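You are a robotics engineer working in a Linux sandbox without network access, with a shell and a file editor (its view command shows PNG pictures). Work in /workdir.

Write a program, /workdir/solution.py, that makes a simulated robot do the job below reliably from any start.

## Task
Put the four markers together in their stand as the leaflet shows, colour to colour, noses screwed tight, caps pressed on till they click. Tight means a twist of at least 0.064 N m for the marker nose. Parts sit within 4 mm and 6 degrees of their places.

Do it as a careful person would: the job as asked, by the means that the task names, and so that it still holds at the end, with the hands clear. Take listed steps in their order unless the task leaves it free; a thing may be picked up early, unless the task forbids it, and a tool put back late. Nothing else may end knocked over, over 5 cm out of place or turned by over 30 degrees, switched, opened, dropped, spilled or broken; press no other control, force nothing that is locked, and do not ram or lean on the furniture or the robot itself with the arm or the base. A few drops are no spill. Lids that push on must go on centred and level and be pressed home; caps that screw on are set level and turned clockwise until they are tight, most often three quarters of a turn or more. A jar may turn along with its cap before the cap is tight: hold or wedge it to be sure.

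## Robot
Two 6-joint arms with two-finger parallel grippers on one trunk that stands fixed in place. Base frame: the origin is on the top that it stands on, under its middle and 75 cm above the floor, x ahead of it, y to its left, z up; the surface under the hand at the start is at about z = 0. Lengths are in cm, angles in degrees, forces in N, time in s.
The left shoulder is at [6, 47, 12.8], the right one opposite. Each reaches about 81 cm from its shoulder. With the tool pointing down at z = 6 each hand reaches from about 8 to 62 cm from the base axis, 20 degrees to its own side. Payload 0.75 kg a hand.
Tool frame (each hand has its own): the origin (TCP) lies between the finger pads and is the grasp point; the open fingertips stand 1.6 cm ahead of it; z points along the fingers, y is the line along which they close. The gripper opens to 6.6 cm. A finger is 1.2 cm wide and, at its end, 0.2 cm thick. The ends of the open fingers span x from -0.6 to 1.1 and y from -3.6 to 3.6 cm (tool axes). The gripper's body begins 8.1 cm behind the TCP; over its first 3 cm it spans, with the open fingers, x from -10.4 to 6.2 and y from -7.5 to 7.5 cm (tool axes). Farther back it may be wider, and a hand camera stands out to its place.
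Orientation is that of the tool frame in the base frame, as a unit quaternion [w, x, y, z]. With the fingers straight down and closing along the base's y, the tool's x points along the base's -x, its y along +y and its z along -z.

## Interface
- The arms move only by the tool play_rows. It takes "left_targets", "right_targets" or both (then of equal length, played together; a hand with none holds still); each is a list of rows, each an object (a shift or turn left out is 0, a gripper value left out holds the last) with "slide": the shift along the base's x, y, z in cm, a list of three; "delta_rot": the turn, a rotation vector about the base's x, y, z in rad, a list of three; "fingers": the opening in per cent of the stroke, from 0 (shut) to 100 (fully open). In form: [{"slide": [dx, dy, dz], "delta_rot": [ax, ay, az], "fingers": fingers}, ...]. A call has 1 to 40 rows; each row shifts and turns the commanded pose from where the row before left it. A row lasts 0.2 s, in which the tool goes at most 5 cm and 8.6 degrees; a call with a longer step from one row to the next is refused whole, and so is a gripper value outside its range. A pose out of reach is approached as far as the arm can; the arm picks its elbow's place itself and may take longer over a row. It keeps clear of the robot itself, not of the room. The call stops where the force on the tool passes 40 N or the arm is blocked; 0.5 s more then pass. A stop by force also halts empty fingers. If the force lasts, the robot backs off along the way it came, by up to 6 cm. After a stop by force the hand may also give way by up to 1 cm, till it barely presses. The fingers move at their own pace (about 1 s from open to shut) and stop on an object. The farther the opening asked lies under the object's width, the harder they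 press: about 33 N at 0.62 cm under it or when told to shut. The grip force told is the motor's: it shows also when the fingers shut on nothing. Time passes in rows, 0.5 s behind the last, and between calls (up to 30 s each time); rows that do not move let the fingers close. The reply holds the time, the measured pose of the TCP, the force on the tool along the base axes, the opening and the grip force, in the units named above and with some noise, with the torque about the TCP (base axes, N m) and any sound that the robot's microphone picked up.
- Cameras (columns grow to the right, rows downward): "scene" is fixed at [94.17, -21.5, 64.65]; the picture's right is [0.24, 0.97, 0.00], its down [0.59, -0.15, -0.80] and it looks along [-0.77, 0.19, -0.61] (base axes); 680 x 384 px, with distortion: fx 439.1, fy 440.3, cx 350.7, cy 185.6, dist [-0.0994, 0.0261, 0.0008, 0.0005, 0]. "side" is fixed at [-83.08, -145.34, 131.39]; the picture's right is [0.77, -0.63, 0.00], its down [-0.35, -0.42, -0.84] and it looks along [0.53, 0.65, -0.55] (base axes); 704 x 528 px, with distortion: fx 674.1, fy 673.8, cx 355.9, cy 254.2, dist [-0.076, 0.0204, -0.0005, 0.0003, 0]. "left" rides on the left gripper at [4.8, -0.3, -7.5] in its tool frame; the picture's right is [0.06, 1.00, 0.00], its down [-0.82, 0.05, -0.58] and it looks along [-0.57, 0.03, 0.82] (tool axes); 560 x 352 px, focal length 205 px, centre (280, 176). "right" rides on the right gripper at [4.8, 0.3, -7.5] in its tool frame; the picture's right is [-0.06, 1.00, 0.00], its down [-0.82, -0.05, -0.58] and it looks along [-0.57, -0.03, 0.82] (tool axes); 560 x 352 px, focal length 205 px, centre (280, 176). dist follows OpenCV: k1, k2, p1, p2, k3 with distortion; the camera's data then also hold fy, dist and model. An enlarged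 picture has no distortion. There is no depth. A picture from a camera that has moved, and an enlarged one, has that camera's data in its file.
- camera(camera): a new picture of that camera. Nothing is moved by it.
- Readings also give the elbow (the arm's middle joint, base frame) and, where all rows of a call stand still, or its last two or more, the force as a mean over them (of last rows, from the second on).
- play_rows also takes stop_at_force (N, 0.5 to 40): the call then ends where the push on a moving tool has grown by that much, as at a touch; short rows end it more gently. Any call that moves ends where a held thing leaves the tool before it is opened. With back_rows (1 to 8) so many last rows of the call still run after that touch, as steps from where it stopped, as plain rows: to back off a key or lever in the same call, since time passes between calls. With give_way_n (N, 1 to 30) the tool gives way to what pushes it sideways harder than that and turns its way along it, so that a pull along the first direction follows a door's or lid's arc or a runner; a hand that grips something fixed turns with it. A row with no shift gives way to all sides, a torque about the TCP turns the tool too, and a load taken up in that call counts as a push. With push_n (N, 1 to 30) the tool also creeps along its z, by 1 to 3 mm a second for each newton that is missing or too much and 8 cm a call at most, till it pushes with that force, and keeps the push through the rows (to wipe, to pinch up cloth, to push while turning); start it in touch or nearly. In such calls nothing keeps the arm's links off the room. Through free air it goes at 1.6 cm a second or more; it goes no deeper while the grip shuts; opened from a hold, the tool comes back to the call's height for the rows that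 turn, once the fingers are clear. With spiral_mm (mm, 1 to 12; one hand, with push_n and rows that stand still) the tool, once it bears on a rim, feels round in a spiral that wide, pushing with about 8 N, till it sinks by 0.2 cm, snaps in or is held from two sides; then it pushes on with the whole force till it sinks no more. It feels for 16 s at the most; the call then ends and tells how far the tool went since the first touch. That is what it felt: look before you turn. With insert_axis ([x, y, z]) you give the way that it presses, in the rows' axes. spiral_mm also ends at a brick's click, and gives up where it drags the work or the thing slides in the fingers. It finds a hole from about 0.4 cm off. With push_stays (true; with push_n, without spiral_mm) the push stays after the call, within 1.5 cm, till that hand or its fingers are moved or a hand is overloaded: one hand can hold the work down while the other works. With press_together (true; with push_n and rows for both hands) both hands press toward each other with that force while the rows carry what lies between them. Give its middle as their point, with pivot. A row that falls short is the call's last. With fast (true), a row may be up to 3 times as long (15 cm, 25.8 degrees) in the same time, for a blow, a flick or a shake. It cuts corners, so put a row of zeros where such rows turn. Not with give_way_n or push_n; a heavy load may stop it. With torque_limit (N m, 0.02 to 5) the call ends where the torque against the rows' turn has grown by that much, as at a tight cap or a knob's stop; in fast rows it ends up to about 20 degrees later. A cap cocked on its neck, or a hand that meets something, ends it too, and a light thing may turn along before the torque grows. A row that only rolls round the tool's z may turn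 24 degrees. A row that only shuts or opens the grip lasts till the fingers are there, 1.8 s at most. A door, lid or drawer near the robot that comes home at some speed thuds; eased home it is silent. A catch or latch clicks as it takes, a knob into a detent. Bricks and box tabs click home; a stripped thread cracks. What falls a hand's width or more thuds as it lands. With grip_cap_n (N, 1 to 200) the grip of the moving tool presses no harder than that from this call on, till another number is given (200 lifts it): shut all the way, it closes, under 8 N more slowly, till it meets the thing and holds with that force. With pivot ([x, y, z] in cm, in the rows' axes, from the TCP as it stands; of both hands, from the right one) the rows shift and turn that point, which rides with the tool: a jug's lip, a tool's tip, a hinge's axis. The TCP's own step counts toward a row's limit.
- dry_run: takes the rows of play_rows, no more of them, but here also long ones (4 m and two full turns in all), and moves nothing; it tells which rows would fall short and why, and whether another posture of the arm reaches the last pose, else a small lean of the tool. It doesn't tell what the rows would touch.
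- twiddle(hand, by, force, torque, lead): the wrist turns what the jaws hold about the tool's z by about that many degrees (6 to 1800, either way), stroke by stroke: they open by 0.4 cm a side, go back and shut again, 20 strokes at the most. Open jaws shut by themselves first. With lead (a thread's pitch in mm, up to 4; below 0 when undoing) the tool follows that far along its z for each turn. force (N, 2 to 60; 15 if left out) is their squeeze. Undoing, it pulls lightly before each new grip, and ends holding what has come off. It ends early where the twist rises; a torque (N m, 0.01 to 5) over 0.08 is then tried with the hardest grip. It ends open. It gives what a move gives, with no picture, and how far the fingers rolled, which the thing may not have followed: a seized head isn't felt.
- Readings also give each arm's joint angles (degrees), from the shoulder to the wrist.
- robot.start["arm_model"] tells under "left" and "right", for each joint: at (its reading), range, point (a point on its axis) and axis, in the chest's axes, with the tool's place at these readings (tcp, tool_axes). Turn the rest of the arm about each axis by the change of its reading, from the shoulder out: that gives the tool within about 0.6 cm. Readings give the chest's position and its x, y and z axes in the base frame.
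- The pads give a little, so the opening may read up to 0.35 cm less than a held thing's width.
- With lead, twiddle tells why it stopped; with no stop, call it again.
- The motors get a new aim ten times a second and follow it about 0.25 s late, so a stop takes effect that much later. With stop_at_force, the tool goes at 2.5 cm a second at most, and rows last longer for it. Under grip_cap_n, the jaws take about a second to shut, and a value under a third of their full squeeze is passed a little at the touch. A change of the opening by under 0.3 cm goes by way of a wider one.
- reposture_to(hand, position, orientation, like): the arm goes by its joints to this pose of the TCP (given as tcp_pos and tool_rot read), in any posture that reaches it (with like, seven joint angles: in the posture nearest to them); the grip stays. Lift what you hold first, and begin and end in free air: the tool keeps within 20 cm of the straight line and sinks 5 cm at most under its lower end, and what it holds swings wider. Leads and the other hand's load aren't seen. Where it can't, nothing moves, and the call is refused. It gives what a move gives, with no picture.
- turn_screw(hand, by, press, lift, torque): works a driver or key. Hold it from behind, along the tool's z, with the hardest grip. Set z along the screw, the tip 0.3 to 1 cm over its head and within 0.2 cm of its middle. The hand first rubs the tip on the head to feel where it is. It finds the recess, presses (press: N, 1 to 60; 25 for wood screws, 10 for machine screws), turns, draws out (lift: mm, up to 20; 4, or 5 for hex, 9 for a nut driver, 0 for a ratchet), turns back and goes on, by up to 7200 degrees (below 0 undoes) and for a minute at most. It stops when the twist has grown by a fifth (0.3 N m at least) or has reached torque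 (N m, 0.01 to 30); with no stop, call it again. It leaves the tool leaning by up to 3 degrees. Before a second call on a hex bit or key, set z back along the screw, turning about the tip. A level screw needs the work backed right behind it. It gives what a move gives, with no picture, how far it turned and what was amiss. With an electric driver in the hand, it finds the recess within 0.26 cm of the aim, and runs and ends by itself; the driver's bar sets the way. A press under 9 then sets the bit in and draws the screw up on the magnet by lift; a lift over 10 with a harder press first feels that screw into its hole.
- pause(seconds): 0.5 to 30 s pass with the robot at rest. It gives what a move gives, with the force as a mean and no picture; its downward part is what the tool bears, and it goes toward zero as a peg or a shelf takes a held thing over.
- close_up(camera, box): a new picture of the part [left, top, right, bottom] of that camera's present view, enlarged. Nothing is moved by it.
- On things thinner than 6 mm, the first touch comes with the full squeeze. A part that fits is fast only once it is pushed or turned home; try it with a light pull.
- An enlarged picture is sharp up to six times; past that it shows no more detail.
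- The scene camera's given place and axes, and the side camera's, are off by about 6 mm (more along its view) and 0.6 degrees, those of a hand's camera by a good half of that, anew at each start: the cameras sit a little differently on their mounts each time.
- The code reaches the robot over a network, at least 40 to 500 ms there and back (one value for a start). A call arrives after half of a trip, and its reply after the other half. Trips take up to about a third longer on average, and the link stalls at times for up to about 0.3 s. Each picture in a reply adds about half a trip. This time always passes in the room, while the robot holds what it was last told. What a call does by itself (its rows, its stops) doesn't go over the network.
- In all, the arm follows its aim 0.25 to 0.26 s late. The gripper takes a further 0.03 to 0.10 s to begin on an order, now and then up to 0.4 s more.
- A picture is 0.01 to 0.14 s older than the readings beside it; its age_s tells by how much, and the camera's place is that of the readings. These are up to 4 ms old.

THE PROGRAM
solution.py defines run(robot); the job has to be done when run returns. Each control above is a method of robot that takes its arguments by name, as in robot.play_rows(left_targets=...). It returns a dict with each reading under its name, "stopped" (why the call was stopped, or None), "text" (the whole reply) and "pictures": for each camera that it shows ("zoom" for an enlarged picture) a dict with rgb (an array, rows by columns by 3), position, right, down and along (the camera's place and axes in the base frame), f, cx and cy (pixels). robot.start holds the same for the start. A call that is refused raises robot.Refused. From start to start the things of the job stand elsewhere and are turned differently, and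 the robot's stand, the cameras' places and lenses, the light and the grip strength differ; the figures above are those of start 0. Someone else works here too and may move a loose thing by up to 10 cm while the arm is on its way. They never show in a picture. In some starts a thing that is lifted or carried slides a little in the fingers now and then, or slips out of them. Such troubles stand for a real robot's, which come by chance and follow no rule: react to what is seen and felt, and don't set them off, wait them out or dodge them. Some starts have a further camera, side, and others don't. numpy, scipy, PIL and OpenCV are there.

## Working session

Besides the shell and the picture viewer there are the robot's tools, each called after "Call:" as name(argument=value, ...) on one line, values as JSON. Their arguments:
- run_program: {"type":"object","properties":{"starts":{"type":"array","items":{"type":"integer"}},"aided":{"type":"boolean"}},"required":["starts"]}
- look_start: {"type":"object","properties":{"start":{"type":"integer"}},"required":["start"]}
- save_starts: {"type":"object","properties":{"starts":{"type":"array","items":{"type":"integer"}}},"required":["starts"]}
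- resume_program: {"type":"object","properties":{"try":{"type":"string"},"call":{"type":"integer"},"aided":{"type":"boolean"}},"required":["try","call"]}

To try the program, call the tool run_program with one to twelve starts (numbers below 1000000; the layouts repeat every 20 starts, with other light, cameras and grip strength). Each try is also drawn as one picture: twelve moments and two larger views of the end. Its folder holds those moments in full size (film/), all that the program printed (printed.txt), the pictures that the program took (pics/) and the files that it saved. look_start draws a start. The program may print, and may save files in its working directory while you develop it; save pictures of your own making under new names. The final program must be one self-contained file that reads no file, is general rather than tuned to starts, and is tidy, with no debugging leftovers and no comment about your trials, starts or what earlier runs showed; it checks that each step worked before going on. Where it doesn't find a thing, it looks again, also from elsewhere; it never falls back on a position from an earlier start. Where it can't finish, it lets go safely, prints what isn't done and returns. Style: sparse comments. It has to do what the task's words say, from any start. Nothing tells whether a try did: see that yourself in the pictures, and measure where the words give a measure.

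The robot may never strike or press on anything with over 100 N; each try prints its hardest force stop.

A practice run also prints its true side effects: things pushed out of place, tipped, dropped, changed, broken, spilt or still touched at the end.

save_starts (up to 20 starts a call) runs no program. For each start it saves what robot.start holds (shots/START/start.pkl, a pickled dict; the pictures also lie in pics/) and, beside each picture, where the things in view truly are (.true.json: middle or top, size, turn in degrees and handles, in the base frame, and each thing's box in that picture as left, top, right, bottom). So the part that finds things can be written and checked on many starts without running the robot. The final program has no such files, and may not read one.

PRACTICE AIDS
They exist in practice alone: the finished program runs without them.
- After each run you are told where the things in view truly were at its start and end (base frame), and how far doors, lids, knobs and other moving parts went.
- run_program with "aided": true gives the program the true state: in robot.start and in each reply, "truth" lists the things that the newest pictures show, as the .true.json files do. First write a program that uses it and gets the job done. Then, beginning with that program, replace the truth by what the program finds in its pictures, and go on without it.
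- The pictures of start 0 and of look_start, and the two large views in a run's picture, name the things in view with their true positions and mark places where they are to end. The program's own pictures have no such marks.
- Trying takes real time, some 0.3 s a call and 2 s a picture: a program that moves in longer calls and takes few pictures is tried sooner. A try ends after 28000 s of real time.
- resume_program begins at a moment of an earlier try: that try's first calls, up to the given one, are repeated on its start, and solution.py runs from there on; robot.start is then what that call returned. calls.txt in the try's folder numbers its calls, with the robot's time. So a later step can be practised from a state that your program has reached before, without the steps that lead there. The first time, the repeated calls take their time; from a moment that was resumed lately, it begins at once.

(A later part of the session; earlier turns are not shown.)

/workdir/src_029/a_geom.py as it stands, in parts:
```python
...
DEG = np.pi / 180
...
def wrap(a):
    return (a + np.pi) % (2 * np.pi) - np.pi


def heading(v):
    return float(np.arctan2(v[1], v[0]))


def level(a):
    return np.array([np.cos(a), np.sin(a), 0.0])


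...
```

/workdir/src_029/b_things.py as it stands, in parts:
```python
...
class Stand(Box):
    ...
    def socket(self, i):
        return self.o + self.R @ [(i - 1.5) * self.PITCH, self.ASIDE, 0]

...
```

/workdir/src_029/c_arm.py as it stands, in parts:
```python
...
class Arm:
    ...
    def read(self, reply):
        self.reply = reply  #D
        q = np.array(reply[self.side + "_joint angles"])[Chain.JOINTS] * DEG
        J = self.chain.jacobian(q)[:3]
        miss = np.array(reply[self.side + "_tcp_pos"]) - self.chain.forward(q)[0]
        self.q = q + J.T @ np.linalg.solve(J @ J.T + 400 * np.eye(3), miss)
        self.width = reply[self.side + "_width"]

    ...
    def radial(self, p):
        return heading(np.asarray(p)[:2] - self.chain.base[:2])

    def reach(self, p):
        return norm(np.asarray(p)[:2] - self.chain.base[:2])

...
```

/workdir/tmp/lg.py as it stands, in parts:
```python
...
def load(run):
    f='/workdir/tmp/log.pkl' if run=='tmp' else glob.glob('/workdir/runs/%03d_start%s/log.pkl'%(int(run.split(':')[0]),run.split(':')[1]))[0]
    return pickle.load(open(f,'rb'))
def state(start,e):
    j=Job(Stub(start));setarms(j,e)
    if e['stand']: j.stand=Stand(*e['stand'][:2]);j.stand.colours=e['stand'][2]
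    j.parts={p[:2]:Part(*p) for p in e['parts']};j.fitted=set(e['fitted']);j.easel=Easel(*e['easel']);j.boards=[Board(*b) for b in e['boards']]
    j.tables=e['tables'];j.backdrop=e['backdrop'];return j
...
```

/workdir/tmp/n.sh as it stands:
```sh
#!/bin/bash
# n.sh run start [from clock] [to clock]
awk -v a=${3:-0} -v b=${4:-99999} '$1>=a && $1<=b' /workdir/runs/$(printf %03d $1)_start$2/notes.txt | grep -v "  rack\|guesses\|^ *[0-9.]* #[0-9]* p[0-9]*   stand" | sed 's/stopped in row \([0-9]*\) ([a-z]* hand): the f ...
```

Call:
run_program(starts=[600,601,602,603,604,605,606,607,608,609,610,611])

```text
start 600: the program ran to its end; ended at 1537 s after 819 calls; force stops 0; side effects: none; picture: runs/029_start600/film.png
truly, at the start (base frame, cm): marker stand middle [27.9, 2.9, 1.9], turned -94.0 degrees; marker barrel middle [36.9, 29.0, 5.6], turned -90.0 degrees; ink cartridge middle [31.1, 22.0, 6.1], turned -90.0 degrees; marker barrel middle [25.3, 29.0, 5.6], turned -90.0 degrees; ink cartridge middle [42.7, 22.0, 6.1], turned -90.0 degrees; marker barrel middle [42.7, 29.0, 5.6], turned -90.0 degrees; ink cartridge middle [25.3, 22.0, 6.1], turned -90.0 degrees; marker barrel middle [31.1, 29.0, 5.6], turned -90.0 degrees; ink cartridge middle [36.9, 22.0, 6.1], turned -90.0 degrees; marker nose middle [20.1, -22.7, 3.0], turned -129.0 degrees; nib cap middle [18.1, -8.6, 2.0], turned -71.0 degrees; marker nose middle [19.5, 8.6, 3.0], turned 70.0 degrees; nib cap middle [41.3, -35.6, 2.0], turned -1.0 degrees; marker nose middle [46.6, -9.1, 3.0], turned -130.0 degrees; nib cap middle [14.2, -26.1, 2.0], turned -147.0 degrees; marker nose middle [29.4, -20.0, 3.8], turned -81.0 degrees
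truly, at the end (base frame, cm): marker stand middle [27.9, 2.9, 1.9], turned -94.0 degrees; marker barrel middle [29.2, 12.7, 5.5], turned 54.0 degrees; ink cartridge middle [29.3, 12.7, 6.4], turned -88.0 degrees; marker barrel middle [28.7, 6.1, 5.5], turned 29.0 degrees; ink cartridge middle [28.7, 6.2, 6.4], turned 14.0 degrees; marker barrel middle [28.2, -0.5, 5.5], turned 66.0 degrees; ink cartridge middle [28.3, -0.5, 6.4], turned 105.0 degrees; marker barrel middle [27.8, -7.1, 5.5], turned 25.0 degrees; ink cartridge middle [27.8, -7.1, 6.4], turned -90.0 degrees; marker nose middle [29.2, 12.7, 12.4], turned -98.0 degrees; nib cap middle [29.2, 12.7, 14.2], turned -88.0 degrees; marker nose middle [28.7, 6.1, 12.4], turned 110.0 degrees; nib cap middle [28.7, 6.1, 14.2], turned -177.0 degrees; marker nose middle [28.2, -0.5, 12.4], turned 71.0 degrees; nib cap middle [28.2, -0.5, 14.2], turned 109.0 degrees; marker nose middle [27.8, -7.1, 12.4], turned 50.0 degrees
red cap: the red cap is not where it was
all four markers are assembled
clock 1537 cpu 232 real 2468 pics 150

start 601: the program ran to its end; ended at 2117 s after 895 calls; force stops 0; side effects: none; picture: runs/029_start601/film.png
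truly, at the start (base frame, cm): marker stand middle [23.8, 2.1, 1.9], turned -27.0 degrees; marker barrel middle [36.9, 24.0, 5.6], turned -90.0 degrees; ink cartridge middle [31.1, 17.0, 6.1], turned -90.0 degrees; marker barrel middle [25.3, 24.0, 5.6], turned -90.0 degrees; ink cartridge middle [42.7, 17.0, 6.1], turned -90.0 degrees; marker barrel middle [42.7, 24.0, 5.6], turned -90.0 degrees; ink cartridge middle [25.3, 17.0, 6.1], turned -90.0 degrees; marker barrel middle [31.1, 24.0, 5.6], turned -90.0 degrees; ink cartridge middle [36.9, 17.0, 6.1], turned -90.0 degrees; marker nose middle [45.2, -42.6, 1.1], turned 42.0 degrees; nib cap middle [38.0, -32.8, 2.8], turned 147.0 degrees; marker nose middle [23.3, -36.1, 3.0], turned 81.0 degrees; nib cap middle [36.7, -13.2, 2.0], turned 171.0 degrees; marker nose middle [53.4, -27.8, 3.0], turned -34.0 degrees; nib cap middle [45.2, 2.4, 2.0], turned -44.0 degrees; marker nose middle [32.4, -13.7, 3.0], turned -88.0 degrees
truly, at the end (base frame, cm): marker stand middle [23.8, 2.1, 1.9], turned -27.0 degrees; marker barrel middle [15.3, 7.1, 5.5], turned 28.0 degrees; ink cartridge middle [15.3, 7.0, 6.4], turned 83.0 degrees; marker barrel middle [21.1, 4.2, 5.5], turned 62.0 degrees; ink cartridge middle [21.1, 4.2, 6.4], turned 74.0 degrees; marker barrel middle [27.1, 1.0, 5.5], turned 41.0 degrees; ink cartridge middle [27.1, 1.0, 6.4], turned 41.0 degrees; marker barrel middle [32.9, -1.8, 5.5], turned -121.0 degrees; ink cartridge middle [32.9, -1.8, 6.4], turned -74.0 degrees; marker nose middle [15.3, 7.1, 12.4], turned -149.0 degrees; nib cap middle [15.3, 7.1, 14.2], turned 73.0 degrees; marker nose middle [21.1, 4.1, 12.4], turned 157.0 degrees; nib cap middle [21.1, 4.1, 14.2], turned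 -160.0 degrees; marker nose middle [27.1, 1.0, 12.4], turned 96.0 degrees; nib cap middle [27.1, 1.0, 14.2], turned -60.0 degrees; marker nose middle [32.9, -1.8, 12.4], turned -179.0 degrees
the green nose is down on its barrel, but the barrel spun before the full twist was felt
all four markers are assembled
clock 2117 cpu 235 real 3101 pics 137

start 602: the program ran to its end; ended at 1523 s after 755 calls; force stops 0; side effects: none; picture: runs/029_start602/film.png
truly, at the start (base frame, cm): marker stand middle [27.5, 0.6, 1.9], turned 97.0 degrees; marker barrel middle [31.9, 29.0, 5.6], turned -90.0 degrees; ink cartridge middle [26.1, 22.0, 6.1], turned -90.0 degrees; marker barrel middle [20.3, 29.0, 5.6], turned -90.0 degrees; ink cartridge middle [37.7, 22.0, 6.1], turned -90.0 degrees; marker barrel middle [37.7, 29.0, 5.6], turned -90.0 degrees; ink cartridge middle [20.3, 22.0, 6.1], turned -90.0 degrees; marker barrel middle [26.1, 29.0, 5.6], turned -90.0 degrees; ink cartridge middle [31.9, 22.0, 6.1], turned -90.0 degrees; marker nose middle [22.1, -16.7, 3.8], turned -103.0 degrees; nib cap middle [16.7, 3.1, 2.0], turned -133.0 degrees; marker nose middle [20.3, -32.1, 3.0], turned 25.0 degrees; nib cap middle [45.7, -36.3, 2.0], turned 20.0 degrees; marker nose middle [47.4, -30.7, 3.0], turned 123.0 degrees; nib cap middle [40.4, -16.3, 2.8], turned 43.0 degrees; marker nose middle [13.0, -19.2, 3.0], turned 75.0 degrees
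truly, at the end (base frame, cm): marker stand middle [27.5, 0.6, 1.9], turned 97.0 degrees; marker barrel middle [27.9, -9.4, 5.5], turned 168.0 degrees; ink cartridge middle [27.9, -9.3, 6.4], turned -176.0 degrees; marker barrel middle [27.2, -2.8, 5.5], turned 43.0 degrees; ink cartridge middle [27.2, -2.9, 6.4], turned 42.0 degrees; marker barrel middle [26.4, 3.8, 5.5], turned 113.0 degrees; ink cartridge middle [26.5, 3.8, 6.4], turned 71.0 degrees; marker barrel middle [25.7, 10.4, 5.5], turned 166.0 degrees; ink cartridge middle [25.7, 10.4, 6.4], turned 99.0 degrees; marker nose middle [27.9, -9.4, 12.4], turned -160.0 degrees; nib cap middle [27.9, -9.4, 14.2], turned -120.0 degrees; marker nose middle [27.2, -2.8, 12.4], turned 84.0 degrees; nib cap middle [27.2, -2.8, 14.2], turned -88.0 degrees; marker nose middle [26.4, 3.8, 12.4], turned 105.0 degrees; nib cap middle [26.4, 3.8, 14.2], turned 73.0 degrees; marker nose middle [25.7, 10.4, 12.4], turned 16.0 degrees
all four markers are assembled
clock 1523 cpu 222 real 2458 pics 132

start 603: the program ran to its end; ended at 2100 s after 923 calls; force stops 0; side effects: none; picture: runs/029_start603/film.png
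truly, at the start (base frame, cm): marker stand middle [24.0, 5.8, 1.9], turned 144.0 degrees; marker barrel middle [41.9, 34.0, 5.6], turned -90.0 degrees; ink cartridge middle [36.1, 27.0, 6.1], turned -90.0 degrees; marker barrel middle [30.3, 34.0, 5.6], turned -90.0 degrees; ink cartridge middle [47.7, 27.0, 6.1], turned -90.0 degrees; marker barrel middle [47.7, 34.0, 5.6], turned -90.0 degrees; ink cartridge middle [30.3, 27.0, 6.1], turned -90.0 degrees; marker barrel middle [36.1, 34.0, 5.6], turned -90.0 degrees; ink cartridge middle [41.9, 27.0, 6.1], turned -90.0 degrees; marker nose middle [34.6, -34.8, 3.0], turned -121.0 degrees; nib cap middle [42.7, 1.7, 2.0], turned -142.0 degrees; marker nose middle [45.1, -6.7, 3.0], turned 167.0 degrees; nib cap middle [25.0, -6.0, 1.1], turned -98.0 degrees; marker nose middle [21.7, -19.7, 3.0], turned -130.0 degrees; nib cap middle [48.2, -0.6, 2.0], turned 63.0 degrees; marker nose middle [58.5, -21.2, 3.0], turned -82.0 degrees
truly, at the end (base frame, cm): marker stand middle [23.9, 5.8, 1.9], turned 144.0 degrees; marker barrel middle [31.7, -0.5, 5.5], turned 44.0 degrees; ink cartridge middle [31.6, -0.5, 6.4], turned 159.0 degrees; marker barrel middle [26.2, 3.3, 5.5], turned 45.0 degrees; ink cartridge middle [26.2, 3.3, 6.4], turned 38.0 degrees; marker barrel middle [20.9, 7.2, 5.5], turned 22.0 degrees; ink cartridge middle [20.9, 7.2, 6.4], turned -23.0 degrees; marker barrel middle [15.5, 11.1, 5.5], turned 25.0 degrees; ink cartridge middle [15.5, 11.1, 6.4], turned 23.0 degrees; marker nose middle [31.7, -0.5, 12.4], turned 85.0 degrees; nib cap middle [31.7, -0.5, 14.2], turned -158.0 degrees; marker nose middle [26.2, 3.3, 12.4], turned -14.0 degrees; nib cap middle [26.2, 3.3, 14.2], turned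 -81.0 degrees; marker nose middle [20.9, 7.2, 12.4], turned -124.0 degrees; nib cap middle [20.9, 7.2, 14.2], turned 94.0 degrees; marker nose middle [15.5, 11.1, 12.4], turned 93.0 degrees
black cap: the black cap is not where it was
the black nose is down on its barrel, but the barrel spun before the full twist was felt
all four markers are assembled
clock 2100 cpu 240 real 3066 pics 152

start 604: the program ran to its end; ended at 1885 s after 887 calls; force stops 0; side effects: none; picture: runs/029_start604/film.png
truly, at the start (base frame, cm): marker stand middle [35.4, 0.3, 1.9], turned 0.0 degrees; marker barrel middle [41.0, 34.1, 5.6], turned -89.0 degrees; ink cartridge middle [35.3, 27.0, 6.1], turned -89.0 degrees; marker barrel middle [29.4, 34.0, 5.6], turned -89.0 degrees; ink cartridge middle [46.9, 27.1, 6.1], turned -89.0 degrees; marker barrel middle [46.8, 34.1, 5.6], turned -89.0 degrees; ink cartridge middle [29.5, 27.0, 6.1], turned -89.0 degrees; marker barrel middle [35.2, 34.0, 5.6], turned -89.0 degrees; ink cartridge middle [41.1, 27.1, 6.1], turned -89.0 degrees; marker nose middle [38.5, -33.7, 3.0], turned 175.0 degrees; nib cap middle [38.7, -8.2, 2.0], turned -170.0 degrees; marker nose middle [46.1, 13.2, 3.0], turned 52.0 degrees; nib cap middle [31.8, -21.8, 2.8], turned -104.0 degrees; marker nose middle [18.0, -19.0, 1.1], turned 46.0 degrees; nib cap middle [46.5, -32.7, 2.0], turned -171.0 degrees; marker nose middle [29.5, -8.2, 3.0], turned 165.0 degrees
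truly, at the end (base frame, cm): marker stand middle [35.4, 0.2, 1.9], turned 0.0 degrees; marker barrel middle [25.5, 0.9, 5.5], turned -56.0 degrees; ink cartridge middle [25.4, 0.9, 6.4], turned -37.0 degrees; marker barrel middle [32.1, 0.9, 5.5], turned -8.0 degrees; ink cartridge middle [32.1, 0.9, 6.4], turned -9.0 degrees; marker barrel middle [38.7, 0.8, 5.5], turned -39.0 degrees; ink cartridge middle [38.8, 0.8, 6.4], turned 12.0 degrees; marker barrel middle [45.4, 0.7, 5.5], turned -5.0 degrees; ink cartridge middle [45.3, 0.7, 6.4], turned -106.0 degrees; marker nose middle [25.5, 0.9, 12.4], turned 85.0 degrees; nib cap middle [25.5, 0.9, 14.2], turned 177.0 degrees; marker nose middle [32.1, 0.9, 12.4], turned 148.0 degrees; nib cap middle [32.1, 0.9, 14.2], turned 152.0 degrees; marker nose middle [38.7, 0.8, 12.4], turned -178.0 degrees; nib cap middle [38.7, 0.8, 14.2], turned -8.0 degrees; marker nose middle [45.4, 0.7, 12.4], turned -95.0 degrees
all four markers are assembled
clock 1884 cpu 230 real 2843 pics 135

start 605: the program ran to its end; ended at 1569 s after 826 calls; force stops 0; side effects: none; picture: runs/029_start605/film.png
truly, at the start (base frame, cm): marker stand middle [27.3, -4.3, 1.9], turned -180.0 degrees; marker barrel middle [36.9, 29.0, 5.6], turned -90.0 degrees; ink cartridge middle [31.1, 22.0, 6.1], turned -90.0 degrees; marker barrel middle [25.3, 29.0, 5.6], turned -90.0 degrees; ink cartridge middle [42.7, 22.0, 6.1], turned -90.0 degrees; marker barrel middle [42.7, 29.0, 5.6], turned -90.0 degrees; ink cartridge middle [25.3, 22.0, 6.1], turned -90.0 degrees; marker barrel middle [31.1, 29.0, 5.6], turned -90.0 degrees; ink cartridge middle [36.9, 22.0, 6.1], turned -90.0 degrees; marker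 nose middle [28.0, -27.5, 3.8], turned 179.0 degrees; nib cap middle [39.0, -23.8, 2.8], turned 110.0 degrees; marker nose middle [25.5, -34.2, 3.0], turned 3.0 degrees; nib cap middle [53.4, -30.6, 2.0], turned 179.0 degrees; marker nose middle [35.7, -30.9, 3.0], turned 28.0 degrees; nib cap middle [37.6, 13.0, 2.0], turned 148.0 degrees; marker nose middle [45.2, 0.1, 3.0], turned -46.0 degrees
truly, at the end (base frame, cm): marker stand middle [27.3, -4.3, 1.9], turned -180.0 degrees; marker barrel middle [37.2, -4.9, 5.5], turned -1.0 degrees; ink cartridge middle [37.1, -4.9, 6.4], turned -110.0 degrees; marker barrel middle [30.6, -4.9, 5.5], turned -27.0 degrees; ink cartridge middle [30.6, -4.9, 6.4], turned -161.0 degrees; marker barrel middle [23.9, -4.9, 5.5], turned -97.0 degrees; ink cartridge middle [23.9, -4.9, 6.4], turned -65.0 degrees; marker barrel middle [17.4, -4.9, 5.5], turned -135.0 degrees; ink cartridge middle [17.3, -4.9, 6.4], turned -117.0 degrees; marker nose middle [37.2, -4.9, 12.4], turned 120.0 degrees; nib cap middle [37.2, -4.9, 14.2], turned 129.0 degrees; marker nose middle [30.6, -4.9, 12.4], turned 56.0 degrees; nib cap middle [30.6, -4.9, 14.2], turned 73.0 degrees; marker nose middle [23.9, -4.9, 12.4], turned -6.0 degrees; nib cap middle [23.9, -4.9, 14.2], turned 116.0 degrees; marker nose middle [17.4, -4.9, 12.4], turned -30.0 degrees
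all four markers are assembled
clock 1569 cpu 242 real 2623 pics 136

start 606: the program ran to its end; ended at 1662 s after 767 calls; force stops 0; side effects: none; picture: runs/029_start606/film.png
truly, at the start (base frame, cm): marker stand middle [23.3, -3.9, 1.9], turned -96.0 degrees; marker barrel middle [31.9, 24.0, 5.6], turned -90.0 degrees; ink cartridge middle [26.1, 17.0, 6.1], turned -90.0 degrees; marker barrel middle [20.3, 24.0, 5.6], turned -90.0 degrees; ink cartridge middle [37.7, 17.0, 6.1], turned -90.0 degrees; marker barrel middle [37.7, 24.0, 5.6], turned -90.0 degrees; ink cartridge middle [20.3, 17.0, 6.1], turned -90.0 degrees; marker barrel middle [26.1, 24.0, 5.6], turned -90.0 degrees; ink cartridge middle [31.9, 17.0, 6.1], turned -90.0 degrees; marker nose middle [41.8, -13.8, 3.0], turned 173.0 degrees; nib cap middle [48.3, -36.6, 2.0], turned 0.0 degrees; marker nose middle [13.2, -7.9, 3.0], turned 14.0 degrees; nib cap middle [43.2, -6.5, 2.0], turned -45.0 degrees; marker nose middle [29.8, -40.5, 1.1], turned -8.0 degrees; nib cap middle [45.1, -27.9, 2.0], turned -146.0 degrees; marker nose middle [33.1, -11.9, 3.0], turned -113.0 degrees
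truly, at the end (base frame, cm): marker stand middle [23.3, -3.9, 1.9], turned -96.0 degrees; marker barrel middle [24.9, 5.9, 5.5], turned 91.0 degrees; ink cartridge middle [24.9, 6.0, 6.4], turned 61.0 degrees; marker barrel middle [24.3, -0.7, 5.5], turned -47.0 degrees; marker barrel middle [23.5, -7.3, 5.5], turned 59.0 degrees; ink cartridge middle [23.5, -7.2, 6.4], turned -155.0 degrees; marker barrel middle [22.7, -13.9, 5.5], turned 174.0 degrees; ink cartridge middle [22.8, -13.9, 6.4], turned -75.0 degrees; marker nose middle [24.9, 5.9, 12.4], turned 12.0 degrees; nib cap middle [24.9, 5.9, 14.2], turned 62.0 degrees; marker nose middle [24.2, -0.7, 12.4], turned 13.0 degrees; nib cap middle [24.2, -0.7, 14.2], turned -15.0 degrees; marker nose middle [23.5, -7.3, 12.4], turned 74.0 degrees; nib cap middle [23.5, -7.3, 14.2], turned -69.0 degrees; marker nose middle [22.7, -13.9, 12.4], turned 92.0 degrees; nib cap middle [22.7, -13.9, 14.2], turned 45.0 degrees
all four markers are assembled
clock 1662 cpu 224 real 2524 pics 135

start 607: the program ran to its end; ended at 1824 s after 817 calls; force stops 0; side effects: none; picture: runs/029_start607/film.png
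truly, at the start (base frame, cm): marker stand middle [33.9, -3.6, 1.9], turned -89.0 degrees; marker barrel middle [42.1, 24.1, 5.6], turned -90.0 degrees; ink cartridge middle [36.2, 17.1, 6.1], turned -90.0 degrees; marker barrel middle [30.5, 24.2, 5.6], turned -90.0 degrees; ink cartridge middle [47.8, 17.1, 6.1], turned -90.0 degrees; marker barrel middle [47.9, 24.1, 5.6], turned -90.0 degrees; ink cartridge middle [30.4, 17.2, 6.1], turned -90.0 degrees; marker barrel middle [36.3, 24.1, 5.6], turned -90.0 degrees; ink cartridge middle [42.0, 17.1, 6.1], turned -90.0 degrees; marker nose middle [24.4, -20.6, 3.0], turned 64.0 degrees; nib cap middle [34.6, -20.4, 2.8], turned -59.0 degrees; marker nose middle [22.5, 0.8, 3.0], turned 119.0 degrees; nib cap middle [44.8, -24.0, 2.8], turned -168.0 degrees; marker nose middle [55.6, -28.0, 3.0], turned 19.0 degrees; nib cap middle [42.9, -9.6, 2.0], turned -71.0 degrees; marker nose middle [22.6, -5.0, 3.0], turned -48.0 degrees
truly, at the end (base frame, cm): marker stand middle [33.9, -3.6, 1.9], turned -89.0 degrees; marker barrel middle [34.3, 6.3, 5.5], turned -86.0 degrees; ink cartridge middle [34.3, 6.3, 6.4], turned 42.0 degrees; marker barrel middle [34.5, -0.3, 5.5], turned -1.0 degrees; ink cartridge middle [34.4, -0.3, 6.4], turned 3.0 degrees; marker barrel middle [34.6, -6.9, 5.5], turned 108.0 degrees; ink cartridge middle [34.6, -7.0, 6.4], turned 143.0 degrees; marker barrel middle [34.6, -13.5, 5.5], turned 35.0 degrees; ink cartridge middle [34.6, -13.5, 6.4], turned 56.0 degrees; marker nose middle [34.3, 6.3, 12.4], turned -36.0 degrees; nib cap middle [34.3, 6.3, 14.2], turned -149.0 degrees; marker nose middle [34.5, -0.3, 12.4], turned -135.0 degrees; nib cap middle [34.5, -0.3, 14.2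], turned -135.0 degrees; marker nose middle [34.6, -6.9, 12.4], turned 64.0 degrees; nib cap middle [34.6, -6.9, 14.2], turned 110.0 degrees; marker nose middle [34.6, -13.5, 12.4], turned -123.0 degrees
all four markers are assembled
clock 1824 cpu 213 real 2681 pics 132

start 608: the program ran to its end; ended at 2092 s after 898 calls; force stops 0; side effects: none; picture: runs/029_start608/film.png
truly, at the start (base frame, cm): marker stand middle [22.2, -3.0, 1.9], turned 35.0 degrees; marker barrel middle [41.9, 24.0, 5.6], turned -90.0 degrees; ink cartridge middle [36.1, 17.0, 6.1], turned -90.0 degrees; marker barrel middle [30.3, 24.0, 5.6], turned -90.0 degrees; ink cartridge middle [47.7, 17.0, 6.1], turned -90.0 degrees; marker barrel middle [47.7, 24.0, 5.6], turned -90.0 degrees; ink cartridge middle [30.3, 17.0, 6.1], turned -90.0 degrees; marker barrel middle [36.1, 24.0, 5.6], turned -90.0 degrees; ink cartridge middle [41.9, 17.0, 6.1], turned -90.0 degrees; marker nose middle [45.3, 0.7, 3.0], turned 71.0 degrees; nib cap middle [32.2, -35.0, 1.1], turned 177.0 degrees; marker nose middle [51.6, 5.6, 3.0], turned -63.0 degrees; nib cap middle [50.4, -10.6, 2.0], turned 63.0 degrees; marker nose middle [46.1, -29.1, 3.8], turned 35.0 degrees; nib cap middle [25.3, -39.7, 2.0], turned 77.0 degrees; marker nose middle [23.0, -19.7, 3.0], turned -110.0 degrees
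truly, at the end (base frame, cm): marker stand middle [22.1, -3.0, 1.9], turned 35.0 degrees; marker barrel middle [13.7, -8.3, 5.5], turned 13.0 degrees; ink cartridge middle [13.7, -8.3, 6.4], turned 27.0 degrees; marker barrel middle [19.1, -4.4, 5.5], turned 14.0 degrees; ink cartridge middle [19.1, -4.5, 6.4], turned -8.0 degrees; marker barrel middle [24.5, -0.5, 5.5], turned 83.0 degrees; ink cartridge middle [24.4, -0.6, 6.4], turned -60.0 degrees; marker barrel middle [29.8, 3.3, 5.5], turned 177.0 degrees; ink cartridge middle [29.8, 3.3, 6.4], turned -140.0 degrees; marker nose middle [13.7, -8.3, 12.4], turned -171.0 degrees; nib cap middle [13.7, -8.3, 14.2], turned 134.0 degrees; marker nose middle [19.1, -4.4, 12.4], turned 35.0 degrees; nib cap middle [19.1, -4.4, 14.2], turned 93.0 degrees; marker nose middle [24.5, -0.5, 12.4], turned 60.0 degrees; nib cap middle [24.5, -0.5, 14.2], turned -58.0 degrees; marker nose middle [29.8, 3.3, 12.4], turned 95.0 degrees
blue cap: the blue cap is not where it was
all four markers are assembled
clock 2092 cpu 237 real 3035 pics 152

start 609: the program ran to its end; ended at 1835 s after 910 calls; force stops 0; side effects: none; picture: runs/029_start609/film.png
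truly, at the start (base frame, cm): marker stand middle [31.6, 6.6, 1.9], turned -175.0 degrees; marker barrel middle [36.9, 29.0, 5.6], turned -90.0 degrees; ink cartridge middle [31.1, 22.0, 6.1], turned -90.0 degrees; marker barrel middle [25.3, 29.0, 5.6], turned -90.0 degrees; ink cartridge middle [42.7, 22.0, 6.1], turned -90.0 degrees; marker barrel middle [42.7, 29.0, 5.6], turned -90.0 degrees; ink cartridge middle [25.3, 22.0, 6.1], turned -90.0 degrees; marker barrel middle [31.1, 29.0, 5.6], turned -90.0 degrees; ink cartridge middle [36.9, 22.0, 6.1], turned -90.0 degrees; marker nose middle [39.8, -22.6, 3.8], turned 174.0 degrees; nib cap middle [51.6, -22.3, 2.0], turned 108.0 degrees; marker nose middle [40.6, -7.3, 3.0], turned -154.0 degrees; nib cap middle [19.0, -10.2, 2.0], turned -67.0 degrees; marker nose middle [34.4, -20.0, 3.8], turned 103.0 degrees; nib cap middle [35.5, -7.0, 2.0], turned 34.0 degrees; marker nose middle [17.2, -23.3, 3.0], turned 76.0 degrees
truly, at the end (base frame, cm): marker stand middle [31.7, 6.6, 1.9], turned -175.0 degrees; marker barrel middle [41.5, 6.9, 5.5], turned -161.0 degrees; ink cartridge middle [41.4, 6.9, 6.4], turned -26.0 degrees; marker barrel middle [35.0, 6.3, 5.5], turned 90.0 degrees; ink cartridge middle [34.9, 6.3, 6.4], turned -29.0 degrees; marker barrel middle [28.4, 5.7, 5.5], turned 28.0 degrees; ink cartridge middle [28.5, 5.7, 6.4], turned 160.0 degrees; marker barrel middle [21.8, 5.1, 5.5], turned -8.0 degrees; ink cartridge middle [21.8, 5.0, 6.4], turned -45.0 degrees; marker nose middle [41.5, 6.9, 12.4], turned 151.0 degrees; nib cap middle [41.5, 6.9, 14.2], turned 63.0 degrees; marker nose middle [35.0, 6.3, 12.4], turned -125.0 degrees; nib cap middle [35.0, 6.3, 14.2], turned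 -23.0 degrees; marker nose middle [28.4, 5.7, 12.4], turned -170.0 degrees; nib cap middle [28.4, 5.7, 14.2], turned 49.0 degrees; marker nose middle [21.8, 5.1, 12.4], turned 62.0 degrees
blue cartridge: the right arm was stopped: out of reach
all four markers are assembled
clock 1834 cpu 248 real 2853 pics 150

start 610: the program ran to its end; ended at 1632 s after 909 calls; force stops 0; side effects: none; picture: runs/029_start610/film.png
truly, at the start (base frame, cm): marker stand middle [33.7, -10.5, 1.9], turned 1.0 degrees; marker barrel middle [41.9, 24.0, 5.6], turned -90.0 degrees; ink cartridge middle [36.1, 17.0, 6.1], turned -90.0 degrees; marker barrel middle [30.3, 24.0, 5.6], turned -90.0 degrees; ink cartridge middle [47.7, 17.0, 6.1], turned -90.0 degrees; marker barrel middle [47.7, 24.0, 5.6], turned -90.0 degrees; ink cartridge middle [30.3, 17.0, 6.1], turned -90.0 degrees; marker barrel middle [36.1, 24.0, 5.6], turned -90.0 degrees; ink cartridge middle [41.9, 17.0, 6.1], turned -90.0 degrees; marker nose middle [49.3, 8.4, 3.0], turned 29.0 degrees; nib cap middle [56.9, -28.2, 2.0], turned -177.0 degrees; marker nose middle [45.1, -18.2, 3.0], turned -4.0 degrees; nib cap middle [25.4, -18.3, 2.0], turned 41.0 degrees; marker nose middle [43.2, 8.7, 3.0], turned 142.0 degrees; nib cap middle [42.8, -39.9, 2.0], turned -55.0 degrees; marker nose middle [48.9, 0.3, 3.0], turned 95.0 degrees
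truly, at the end (base frame, cm): marker stand middle [33.7, -10.5, 1.9], turned 1.0 degrees; marker barrel middle [23.8, -10.1, 5.5], turned 52.0 degrees; ink cartridge middle [23.8, -10.0, 6.4], turned -65.0 degrees; marker barrel middle [30.4, -9.9, 5.5], turned 128.0 degrees; ink cartridge middle [30.4, -10.0, 6.4], turned -80.0 degrees; marker barrel middle [37.0, -9.8, 5.5], turned 119.0 degrees; ink cartridge middle [36.9, -9.9, 6.4], turned -94.0 degrees; marker barrel middle [43.6, -9.7, 5.5], turned 88.0 degrees; ink cartridge middle [43.6, -9.7, 6.4], turned -43.0 degrees; marker nose middle [23.8, -10.1, 12.4], turned 53.0 degrees; nib cap middle [23.8, -10.1, 14.2], turned -130.0 degrees; marker nose middle [30.4, -9.9, 12.4], turned 22.0 degrees; nib cap middle [30.4, -9.9, 14.2], turned -74.0 degrees; marker nose middle [37.0, -9.8, 12.4], turned -111.0 degrees; nib cap middle [37.0, -9.8, 14.2], turned -174.0 degrees; marker nose middle [43.6, -9.7, 12.4], turned -116.0 degrees
all four markers are assembled
clock 1632 cpu 215 real 2661 pics 138

start 611: the program ran to its end; ended at 1922 s after 954 calls; force stops 0; side effects: none; picture: runs/029_start611/film.png
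truly, at the start (base frame, cm): marker stand middle [35.2, 0.2, 1.9], turned 173.0 degrees; marker barrel middle [41.9, 24.0, 5.6], turned -90.0 degrees; ink cartridge middle [36.1, 17.0, 6.1], turned -90.0 degrees; marker barrel middle [30.3, 24.0, 5.6], turned -90.0 degrees; ink cartridge middle [47.7, 17.0, 6.1], turned -90.0 degrees; marker barrel middle [47.7, 24.0, 5.6], turned -90.0 degrees; ink cartridge middle [30.3, 17.0, 6.1], turned -90.0 degrees; marker barrel middle [36.1, 24.0, 5.6], turned -90.0 degrees; ink cartridge middle [41.9, 17.0, 6.1], turned -90.0 degrees; marker nose middle [44.1, -28.9, 3.8], turned 36.0 degrees; nib cap middle [31.2, -14.5, 2.0], turned 138.0 degrees; marker nose middle [32.8, -41.2, 3.0], turned -23.0 degrees; nib cap middle [25.2, -40.0, 2.0], turned -151.0 degrees; marker nose middle [49.5, -30.9, 3.8], turned -120.0 degrees; nib cap middle [32.4, -22.7, 2.8], turned -78.0 degrees; marker nose middle [33.8, 9.8, 3.0], turned -71.0 degrees
truly, at the end (base frame, cm): marker stand middle [35.3, 0.3, 1.9], turned 173.0 degrees; marker barrel middle [45.1, -1.5, 5.5], turned 117.0 degrees; ink cartridge middle [45.1, -1.5, 6.4], turned -126.0 degrees; marker barrel middle [38.4, -0.7, 5.5], turned -23.0 degrees; ink cartridge middle [38.5, -0.7, 6.4], turned -41.0 degrees; marker barrel middle [31.9, 0.0, 5.5], turned -71.0 degrees; ink cartridge middle [31.9, 0.0, 6.4], turned -56.0 degrees; marker barrel middle [25.3, 1.0, 5.5], turned -102.0 degrees; ink cartridge middle [25.3, 0.9, 6.4], turned -62.0 degrees; marker nose middle [45.1, -1.5, 12.4], turned -178.0 degrees; nib cap middle [45.1, -1.5, 14.2], turned -101.0 degrees; marker nose middle [38.4, -0.7, 12.4], turned -138.0 degrees; nib cap middle [38.4,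 -0.7, 14.2], turned 0.0 degrees; marker nose middle [31.9, 0.0, 12.4], turned -133.0 degrees; nib cap middle [31.9, 0.0, 14.2], turned -48.0 degrees; marker nose middle [25.3, 1.0, 12.4], turned -128.0 degrees
all four markers are assembled
clock 1922 cpu 220 real 3064 pics 132
```

```bash
cd /workdir; cat tmp/rel2.py; cd tmp; ./n.sh 29 601 | grep -A45 "screw green nose" | grep -E "screw|stroke|inspect" | cut -c1-220 | head -60
```

```text
from lg import *
for r in sys.argv[1:]:
    start,log=load(r);out={}
    for i,e in enumerate(log):
        T=e['truth'] or []
        for n in T:
            if n['name']=='marker nose' and 12.2<n['centre'][2]<13.5:
                for b in T:
                    if b['name']=='marker barrel' and norm(np.subtract(b['centre'],n['centre'])[:2])<1.5:
                        st=Stand(*e['stand'][:2]);c=e['stand'][2][int(np.argmin([norm((st.socket(k)-b['centre'])[:2]) for k in range(4)]))]
                        x=(round((b['yaw']-n['yaw'])%360),n['centre'][2])
                        if not out.get(c) or out[c][-1]!=x: out.setdefault(c,[]).append(x)
    print(r,' | '.join(c+' '+' '.join('%d@%.1f'%((a-v[-1][0]+180)%360-180,z) for a,z in v) for c,v in out.items()))
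 629.3 #292 p77 screw green nose right lean 0 209.2329177138223 -90.7670822861777
 657.8 #302 p78 stroke 8 0.0 300 of 300 False w 2.40 [-0.08 0.05 -0.49] [1.2, -0.1, 9.0] [0.13, -0.1, 0.02] 
 677.3 #310 p78 stroke 8 0.0 299 of 300 False w 2.50 [-0.04 -0.02 -0.41] [-0.1, 0.4, 9.2] [-0.17, 0.1, -0.02] 
 696.9 #318 p78 stroke 8 0.0 300 of 300 False w 2.49 [-0.06 0.07 -0.4 ] [0.2, -0.8, 8.6] [-0.01, -0.01, 0.03] 
 715.6 #325 p78 stroke 8 0.0 300 of 300 False w 2.43 [-0.09 0.03 -0.4 ] [0.0, -1.5, 8.7] [-0.02, 0.04, 0.03] 
 738.1 #334 p78 stroke 14 0.5 45 of 45 False w 2.42 [ 0.27 0.1 -0.23] [0.1, 1.6, 15.7] [-0.04, 0.13, 0.06] 
 760.6 #343 p78 stroke 14 0.8 44 of 45 False w 2.39 [0.39 0.02 0.07] [-0.9, -0.9, 15.2] [-0.13, 0.1, 0.07] 
 782.4 #352 p78 stroke 14 1.1 44 of 45 False w 2.39 [ 0.28 -0.02 -0.64] [-3.2, -3.6, 15.3] [0.1, 0.05, 0.07] 
 804.3 #361 p78 stroke 14 1.4 44 of 45 False w 2.40 [ 0.42 0.03 -0.3 ] [-3.0, -1.7, 14.8] [-0.01, 0.01, 0.08] 
 822.7 #369 p78 stroke 14 1.7 44 of 45 False w 2.39 [ 0.38 -0.08 -0.4 ] [-3.0, -3.3, 16.4] [-0.08, 0.04, 0.12] 
 844.3 #378 p78 stroke 14 2.0 44 of 45 False w 2.40 [ 0.53 0.01 -0.33] [-5.0, -3.0, 15.3] [0.11, 0.04, 0.1] 
 865.5 #387 p78 stroke 14 2.3 44 of 45 False w 2.41 [ 0.52 -0.08 -0.27] [-4.4, -0.9, 15.0] [0.02, 0.23, 0.08] 
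 875.2 #393 p79 inspect green nose [-0.05 0.06 -0.07] [-0.02 -0.2 ] merit 0.81 agree 0.97
 875.2 #393 p79 screw green nose right lean 0 209.7375670347075 -90.26243296529252
 902.1 #403 p80 stroke 8 0.0 300 of 300 False w 2.45 [ 0.08 0.11 -0.2 ] [-2.8, -3.9, 9.3] [0.18, -0.06, 0.06] 
 919.3 #411 p80 stroke 8 0.0 120 of 120 False w 2.50 [ 0.17 0.1 -0.13] [2.3, 2.0, 10.2] [-0.14, 0.04, 0.06] 
 942.4 #420 p80 stroke 14 0.5 44 of 45 False w 2.40 [ 0.3 0.06 -0.1 ] [-0.1, -1.7, 14.2] [-0.05, 0.0, 0.08] 
 964.8 #429 p80 stroke 14 0.8 44 of 45 False w 2.43 [ 0.34 0.02 -0.33] [-1.5, -1.9, 16.5] [0.12, 0.05, 0.06] 
 987.5 #438 p80 stroke 14 1.1 44 of 45 False w 2.40 [ 0.32 -0.03 -0.38] [-2.6, -2.7, 14.0] [0.09, 0.02, 0.04] 
1009.0 #447 p80 stroke 14 1.4 44 of 45 False w 2.41 [ 0.49 -0.05 -0.48] [-3.3, -4.4, 14.5] [0.11, 0.06, 0.06] 
1031.1 #456 p80 stroke 14 1.7 44 of 45 False w 2.41 [ 0.5 -0.04 -0.34] [-4.7, -3.9, 14.7] [0.08, -0.03, 0.08] 
1053.9 #465 p80 stroke 14 2.0 44 of 45 False w 2.46 [ 0.61 -0. -0.33] [-1.2, 1.7, 17.0] [-0.13, 0.28, 0.05] 
1075.7 #474 p80 stroke 14 2.3 44 of 45 False w 2.40 [ 0.72 0.02 -0.35] [-0.9, 1.3, 17.8] [-0.14, 0.35, 0.09] 
1085.1 #480 p81 inspect green nose [-0.07 0.03 -0.06] [-0.16 -0.16] merit 0.82 agree 0.97
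1144.1 #506 p89 inspect blue nose [0.01 0.05 0.61] [-0.02 0.09] merit 0.76 agree 1.00
1144.1 #506 p89 screw blue nose left lean 0 84.86563997169512 -215.13436002830488
1174.3 #517 p90 stroke 8 0.0 299 of 300 False w 2.48 [ 0.01 0. -0.38] [-0.6, 2.9, 6.7] [-0.18, -0.07, 0.01] 
1193.8 #525 p90 stroke 8 0.0 299 of 300 False w 2.39 [ 0.04 -0.09 -0.37] [0.8, -2.0, 11.4] [0.26, 0.03, 0.02] 
1212.7 #533 p90 stroke 8 0.0 299 of 300 False w 2.51 [ 0.01 -0.02 -0.3 ] [0.8, 1.6, 9.0] [0.08, 0.05, 0.03] 
1231.9 #541 p90 stroke 8 0.0 299 of 300 False w 2.49 [-0.01 -0.06 -0.34] [-0.5, 0.3, 6.8] [0.05, 0.08, 0.03] 
1255.7 #550 p90 stroke 14 0.5 44 of 45 False w 2.41 [ 0.16 -0.65 -0.62] [-2.3, 1.8, 15.3] [-0.23, 0.17, 0.11] 
1277.2 #559 p90 stroke 14 0.8 39 of 45 True w 2.39 [ 0.1 -0.68 -0.55] [1.6, -2.6, 6.8] [0.2, 0.15, -0.04] stopped in row 21 (left hand): the torque grew by the amount
1298.6 #567 p90 stroke 14 0.8 41 of 45 True w 2.42 [ 0.14 -0.79 -0.3 ] [1.2, -3.0, 5.9] [0.13, 0.14, -0.02] stopped in row 23 (left hand): the torque grew by the amount
1306.6 #572 p91 inspect blue nose [ 0.01 -0.01 -0.13] [0.14 0.18] merit 0.81 agree 0.99
```

```bash
cd /workdir/tmp; cat > w1.py <<'E'
from lg import *
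import re
rows=[]
for d in sorted(glob.glob('/workdir/runs/02[89]_*')+glob.glob('/workdir/runs/03*')):
    if len(sys.argv)>1 and not any('/%03d_'%int(a) in d for a in sys.argv[1:]): continue
    L=open(d+'/notes.txt').read().split('\n');start,log=pickle.load(open(d+'/log.pkl','rb'));cur=None
    for l in L+['x screw x x x lean 0']:
        m=re.search(r' p(\d+) screw (\w+) nose (\w+) lean (-?\d+)',l)
        if (m or 'x screw' in l) and cur: rows.append(cur);cur=None
        if m:
            j=state(start,log[int(m[1])]);a=j.arms[m[3]];o=j.socket(m[2]);al=j.stand.R[:,0]*np.copysign(1,j.stand.R[:,0]@level(a.radial(o)))
            cur=dict(run=d[-12:],col=m[2],side=m[3],lean=m[4],reach=a.reach(o),ang=wrap(heading(al)-a.radial(o))/DEG,al=al,S=[])
        m=re.search(r'stroke (\d+) (\S+) (-?\d+) of (\d+) (\w+) w \S+ \[(.*?)\] \[(.*?)\] \[(.*?)\]',l)
        if m and cur and m[1]=='14':
            cur['S'].append((float(m[2]),m[5]=='True',np.array(m[6].split(),float),np.array(m[7].split(','),float),np.array(m[8].split(','),float)))
for c in sorted(rows,key=lambda c:-max([s[0] for s in c['S']],default=0))[:int(os.environ.get('N',28))]:
    print(c['run'],c['col'][:3],c['side'][0],c['lean'],'r%.0f a%.0f'%(c['reach'],c['ang']),' '.join('%.1f%s(%.1f,%.0f,%.0f)'%(s[0],'*'*s[1],s[2]@c['al'],s[3]@c['al'],100*s[4][2]) for s in c['S']))
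print(np.unique([max([s[0] for s in c['S']],default=0) for c in rows],return_counts=True))
E
timeout 300 python3 w1.py
```

```text
028_start511 gre r 0 r52 a-74 0.5(0.3,-0,8) 0.8(0.4,-0,6) 1.1(0.5,-1,7) 1.4(0.5,-1,5) 1.7(0.6,-2,15) 2.0(0.6,-1,16) 2.3*(0.6,-0,-2) 2.3*(0.6,-0,-7)
028_start517 red r 0 r48 a-78 0.5(0.2,0,10) 0.8(0.3,-2,4) 1.1(0.3,-1,16) 1.4(0.3,-2,13) 1.7(0.4,-2,4) 2.0(0.5,-1,-1) 2.3*(0.6,-1,-3) 2.3*(0.5,-0,-2)
028_start517 red r 0 r48 a-78 0.5(0.2,2,5) 0.8(0.2,-1,7) 1.1(0.4,-1,9) 1.4(0.4,-2,13) 1.7(0.5,-2,15) 2.0(0.5,-4,15) 2.3*(0.5,-0,-2) 2.3(0.6,-3,9)
028_start517 red r 0 r48 a-78 0.5(0.3,-0,2) 0.8(0.3,-0,6) 1.1(0.4,-2,10) 1.4(0.5,-1,12) 1.7(0.4,-2,11) 2.0*(0.4,-1,-5) 2.0(0.5,-3,13) 2.3*(0.6,1,-1)
029_start601 gre r 0 r53 a-86 0.5(0.2,-1,6) 0.8(0.3,-0,7) 1.1(0.3,-1,7) 1.4(0.4,-2,8) 1.7(0.4,-1,12) 2.0(0.5,-3,10) 2.3(0.5,-4,8)
029_start601 gre r 0 r53 a-86 0.5(0.2,1,8) 0.8(0.3,-0,6) 1.1(0.3,-1,4) 1.4(0.5,-1,6) 1.7(0.5,-2,8) 2.0(0.5,-2,5) 2.3(0.6,-1,9)
029_start603 bla r 0 r53 a83 0.5(0.0,-1,12) 0.8(-0.2,-3,13) 1.1(0.1,-4,9) 1.4(0.2,-4,10) 1.7(0.1,-6,10) 2.0(0.1,-5,12) 2.3*(0.6,-0,-2) 2.3(0.3,-5,17)
029_start603 bla r 0 r53 a84 0.5(0.1,-1,6) 0.8(-0.1,-2,10) 1.1(0.0,-4,11) 1.4(-0.1,-3,13) 1.7(0.2,-3,10) 2.0(0.2,-0,-5) 2.3(0.2,-6,7)
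029_start608 gre l 0 r50 a-84 0.5(0.2,1,7) 0.8(0.2,-1,10) 1.1(0.3,-1,11) 1.4(0.4,-2,8) 1.7(0.3,-4,8) 2.0*(0.4,-0,-2) 2.0(0.5,-3,8) 2.3*(0.4,-1,-4)
029_start611 gre r 0 r52 a-74 0.5(0.2,-0,6) 0.8(0.3,-1,7) 1.1(0.4,-1,10) 1.4(0.4,-1,3) 1.7(0.4,-1,11) 2.0(0.4,-1,1) 2.3*(0.6,-1,-8) 2.3*(0.6,-1,-7)
028_start505 gre r 0 r43 a-76 0.5(0.3,-0,4) 0.8(0.4,-0,10) 1.1(0.5,-2,8) 1.4(0.5,-3,9) 1.7(0.6,-2,10) 2.0*(0.4,-0,0) 2.0*(0.5,-1,-3)
028_start514 bla l 0 r39 a68 0.5(0.1,-2,7) 0.8(0.3,-4,4) 1.1(0.3,-4,5) 1.4(0.4,-6,6) 1.7(0.5,-6,13) 2.0*(0.6,-1,-5) 2.0*(0.8,-1,3)
028_start514 gre l 0 r37 a-82 0.5(0.2,-1,7) 0.8(0.4,-0,11) 1.1(0.4,-2,11) 1.4(0.5,-3,9) 1.7(0.5,-3,15) 2.0*(0.4,-1,-4) 2.0*(0.3,-1,-9)
028_start517 bla r 0 r50 a-70 0.5(0.1,-1,9) 0.8(0.4,-1,12) 1.1(0.4,0,13) 1.4(0.6,0,13) 1.7*(0.5,0,-6) 1.7(0.6,-4,11) 2.0*(0.4,-1,-1)
028_start518 blu r 0 r50 a-65 0.5(0.4,1,8) 0.8(0.5,-1,0) 1.1(0.5,-0,11) 1.4(0.7,-2,9) 1.7(0.7,-3,17) 2.0*(0.6,-1,-9) 2.0*(0.5,-1,-2)
028_start503 bla r 0 r53 a83 0.5(-0.1,-2,6) 0.8(-0.0,-3,10) 1.1*(-0.2,-1,-4) 1.1(-0.0,-3,8) 1.4(0.1,-4,14) 1.7*(0.0,-0,0)
028_start504 bla r 0 r52 a-68 0.5(0.5,-0,10) 0.8(0.5,-0,10) 1.1(0.6,-1,7) 1.4(0.5,1,-1) 1.7*(0.8,1,2) 1.7*(0.5,1,-1)
028_start510 bla r 0 r41 a-63 0.5(0.4,-0,1) 0.8(0.5,-1,12) 1.1(0.6,-1,10) 1.4*(0.5,-1,-5) 1.4(0.7,-1,11) 1.7*(0.5,-1,-1)
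028_start511 red r 12 r57 a-62 0.5(0.6,-3,9) 0.8(0.6,-3,9) 1.1(0.7,-3,14) 1.4*(0.3,-0,-2) 1.4(0.7,1,-4) 1.7*(0.4,-1,-5)
029_start605 gre r 0 r44 a-76 0.5(0.2,-1,10) 0.8(0.3,-1,9) 1.1(0.4,-1,11) 1.4(0.4,-1,0) 1.7*(0.5,-0,2) 1.7*(0.5,0,0)
029_start608 blu l 0 r51 a-76 0.5(0.2,-1,7) 0.8(0.4,-2,8) 1.1(0.3,-2,12) 1.4(0.4,-3,13) 1.7*(0.5,-0,-2) 1.7*(0.5,-1,-1)
028_start504 gre l 36 r61 a49 0.5(0.4,-6,11) 0.8(0.7,-6,13) 1.1*(0.7,-2,-10) 1.1(0.5,-8,26) 1.4*(0.7,-2,-8)
028_start505 red r 0 r48 a-60 0.5(0.5,-1,11) 0.8(0.6,1,11) 1.1(0.7,-3,3) 1.4*(0.6,0,-10) 1.4*(0.6,-0,-1)
028_start509 gre l 0 r45 a73 0.5(0.1,-0,5) 0.8(0.2,-4,9) 1.1*(0.2,-0,-4) 1.1(0.3,-4,9) 1.4*(0.6,-1,-6)
028_start510 gre r 0 r53 a-44 0.5(0.5,1,11) 0.8(0.5,0,15) 1.1*(0.6,0,-9) 1.1(0.8,1,8) 1.4*(0.6,-1,0)
028_start510 blu r 0 r48 a-49 0.5(0.5,2,10) 0.8(0.7,1,11) 1.1*(0.6,3,-5) 1.1(0.6,1,-3) 1.4*(0.7,1,-8)
028_start510 red r 0 r44 a-56 0.5(0.3,-1,11) 0.8(0.4,-2,14) 1.1(0.6,-1,14) 1.4*(0.5,-1,-5) 1.4*(0.7,-2,-3)
028_start511 blu r 12 r54 a-68 0.5(0.4,-2,11) 0.8(0.5,-3,14) 1.1*(0.2,1,0) 1.1(0.6,-2,12) 1.4*(0.2,-0,0)
(array([0.5, 0.8, 1.1, 1.4, 1.7, 2. , 2.3]), array([ 2, 31, 24, 18,  6,  5, 10]))
```

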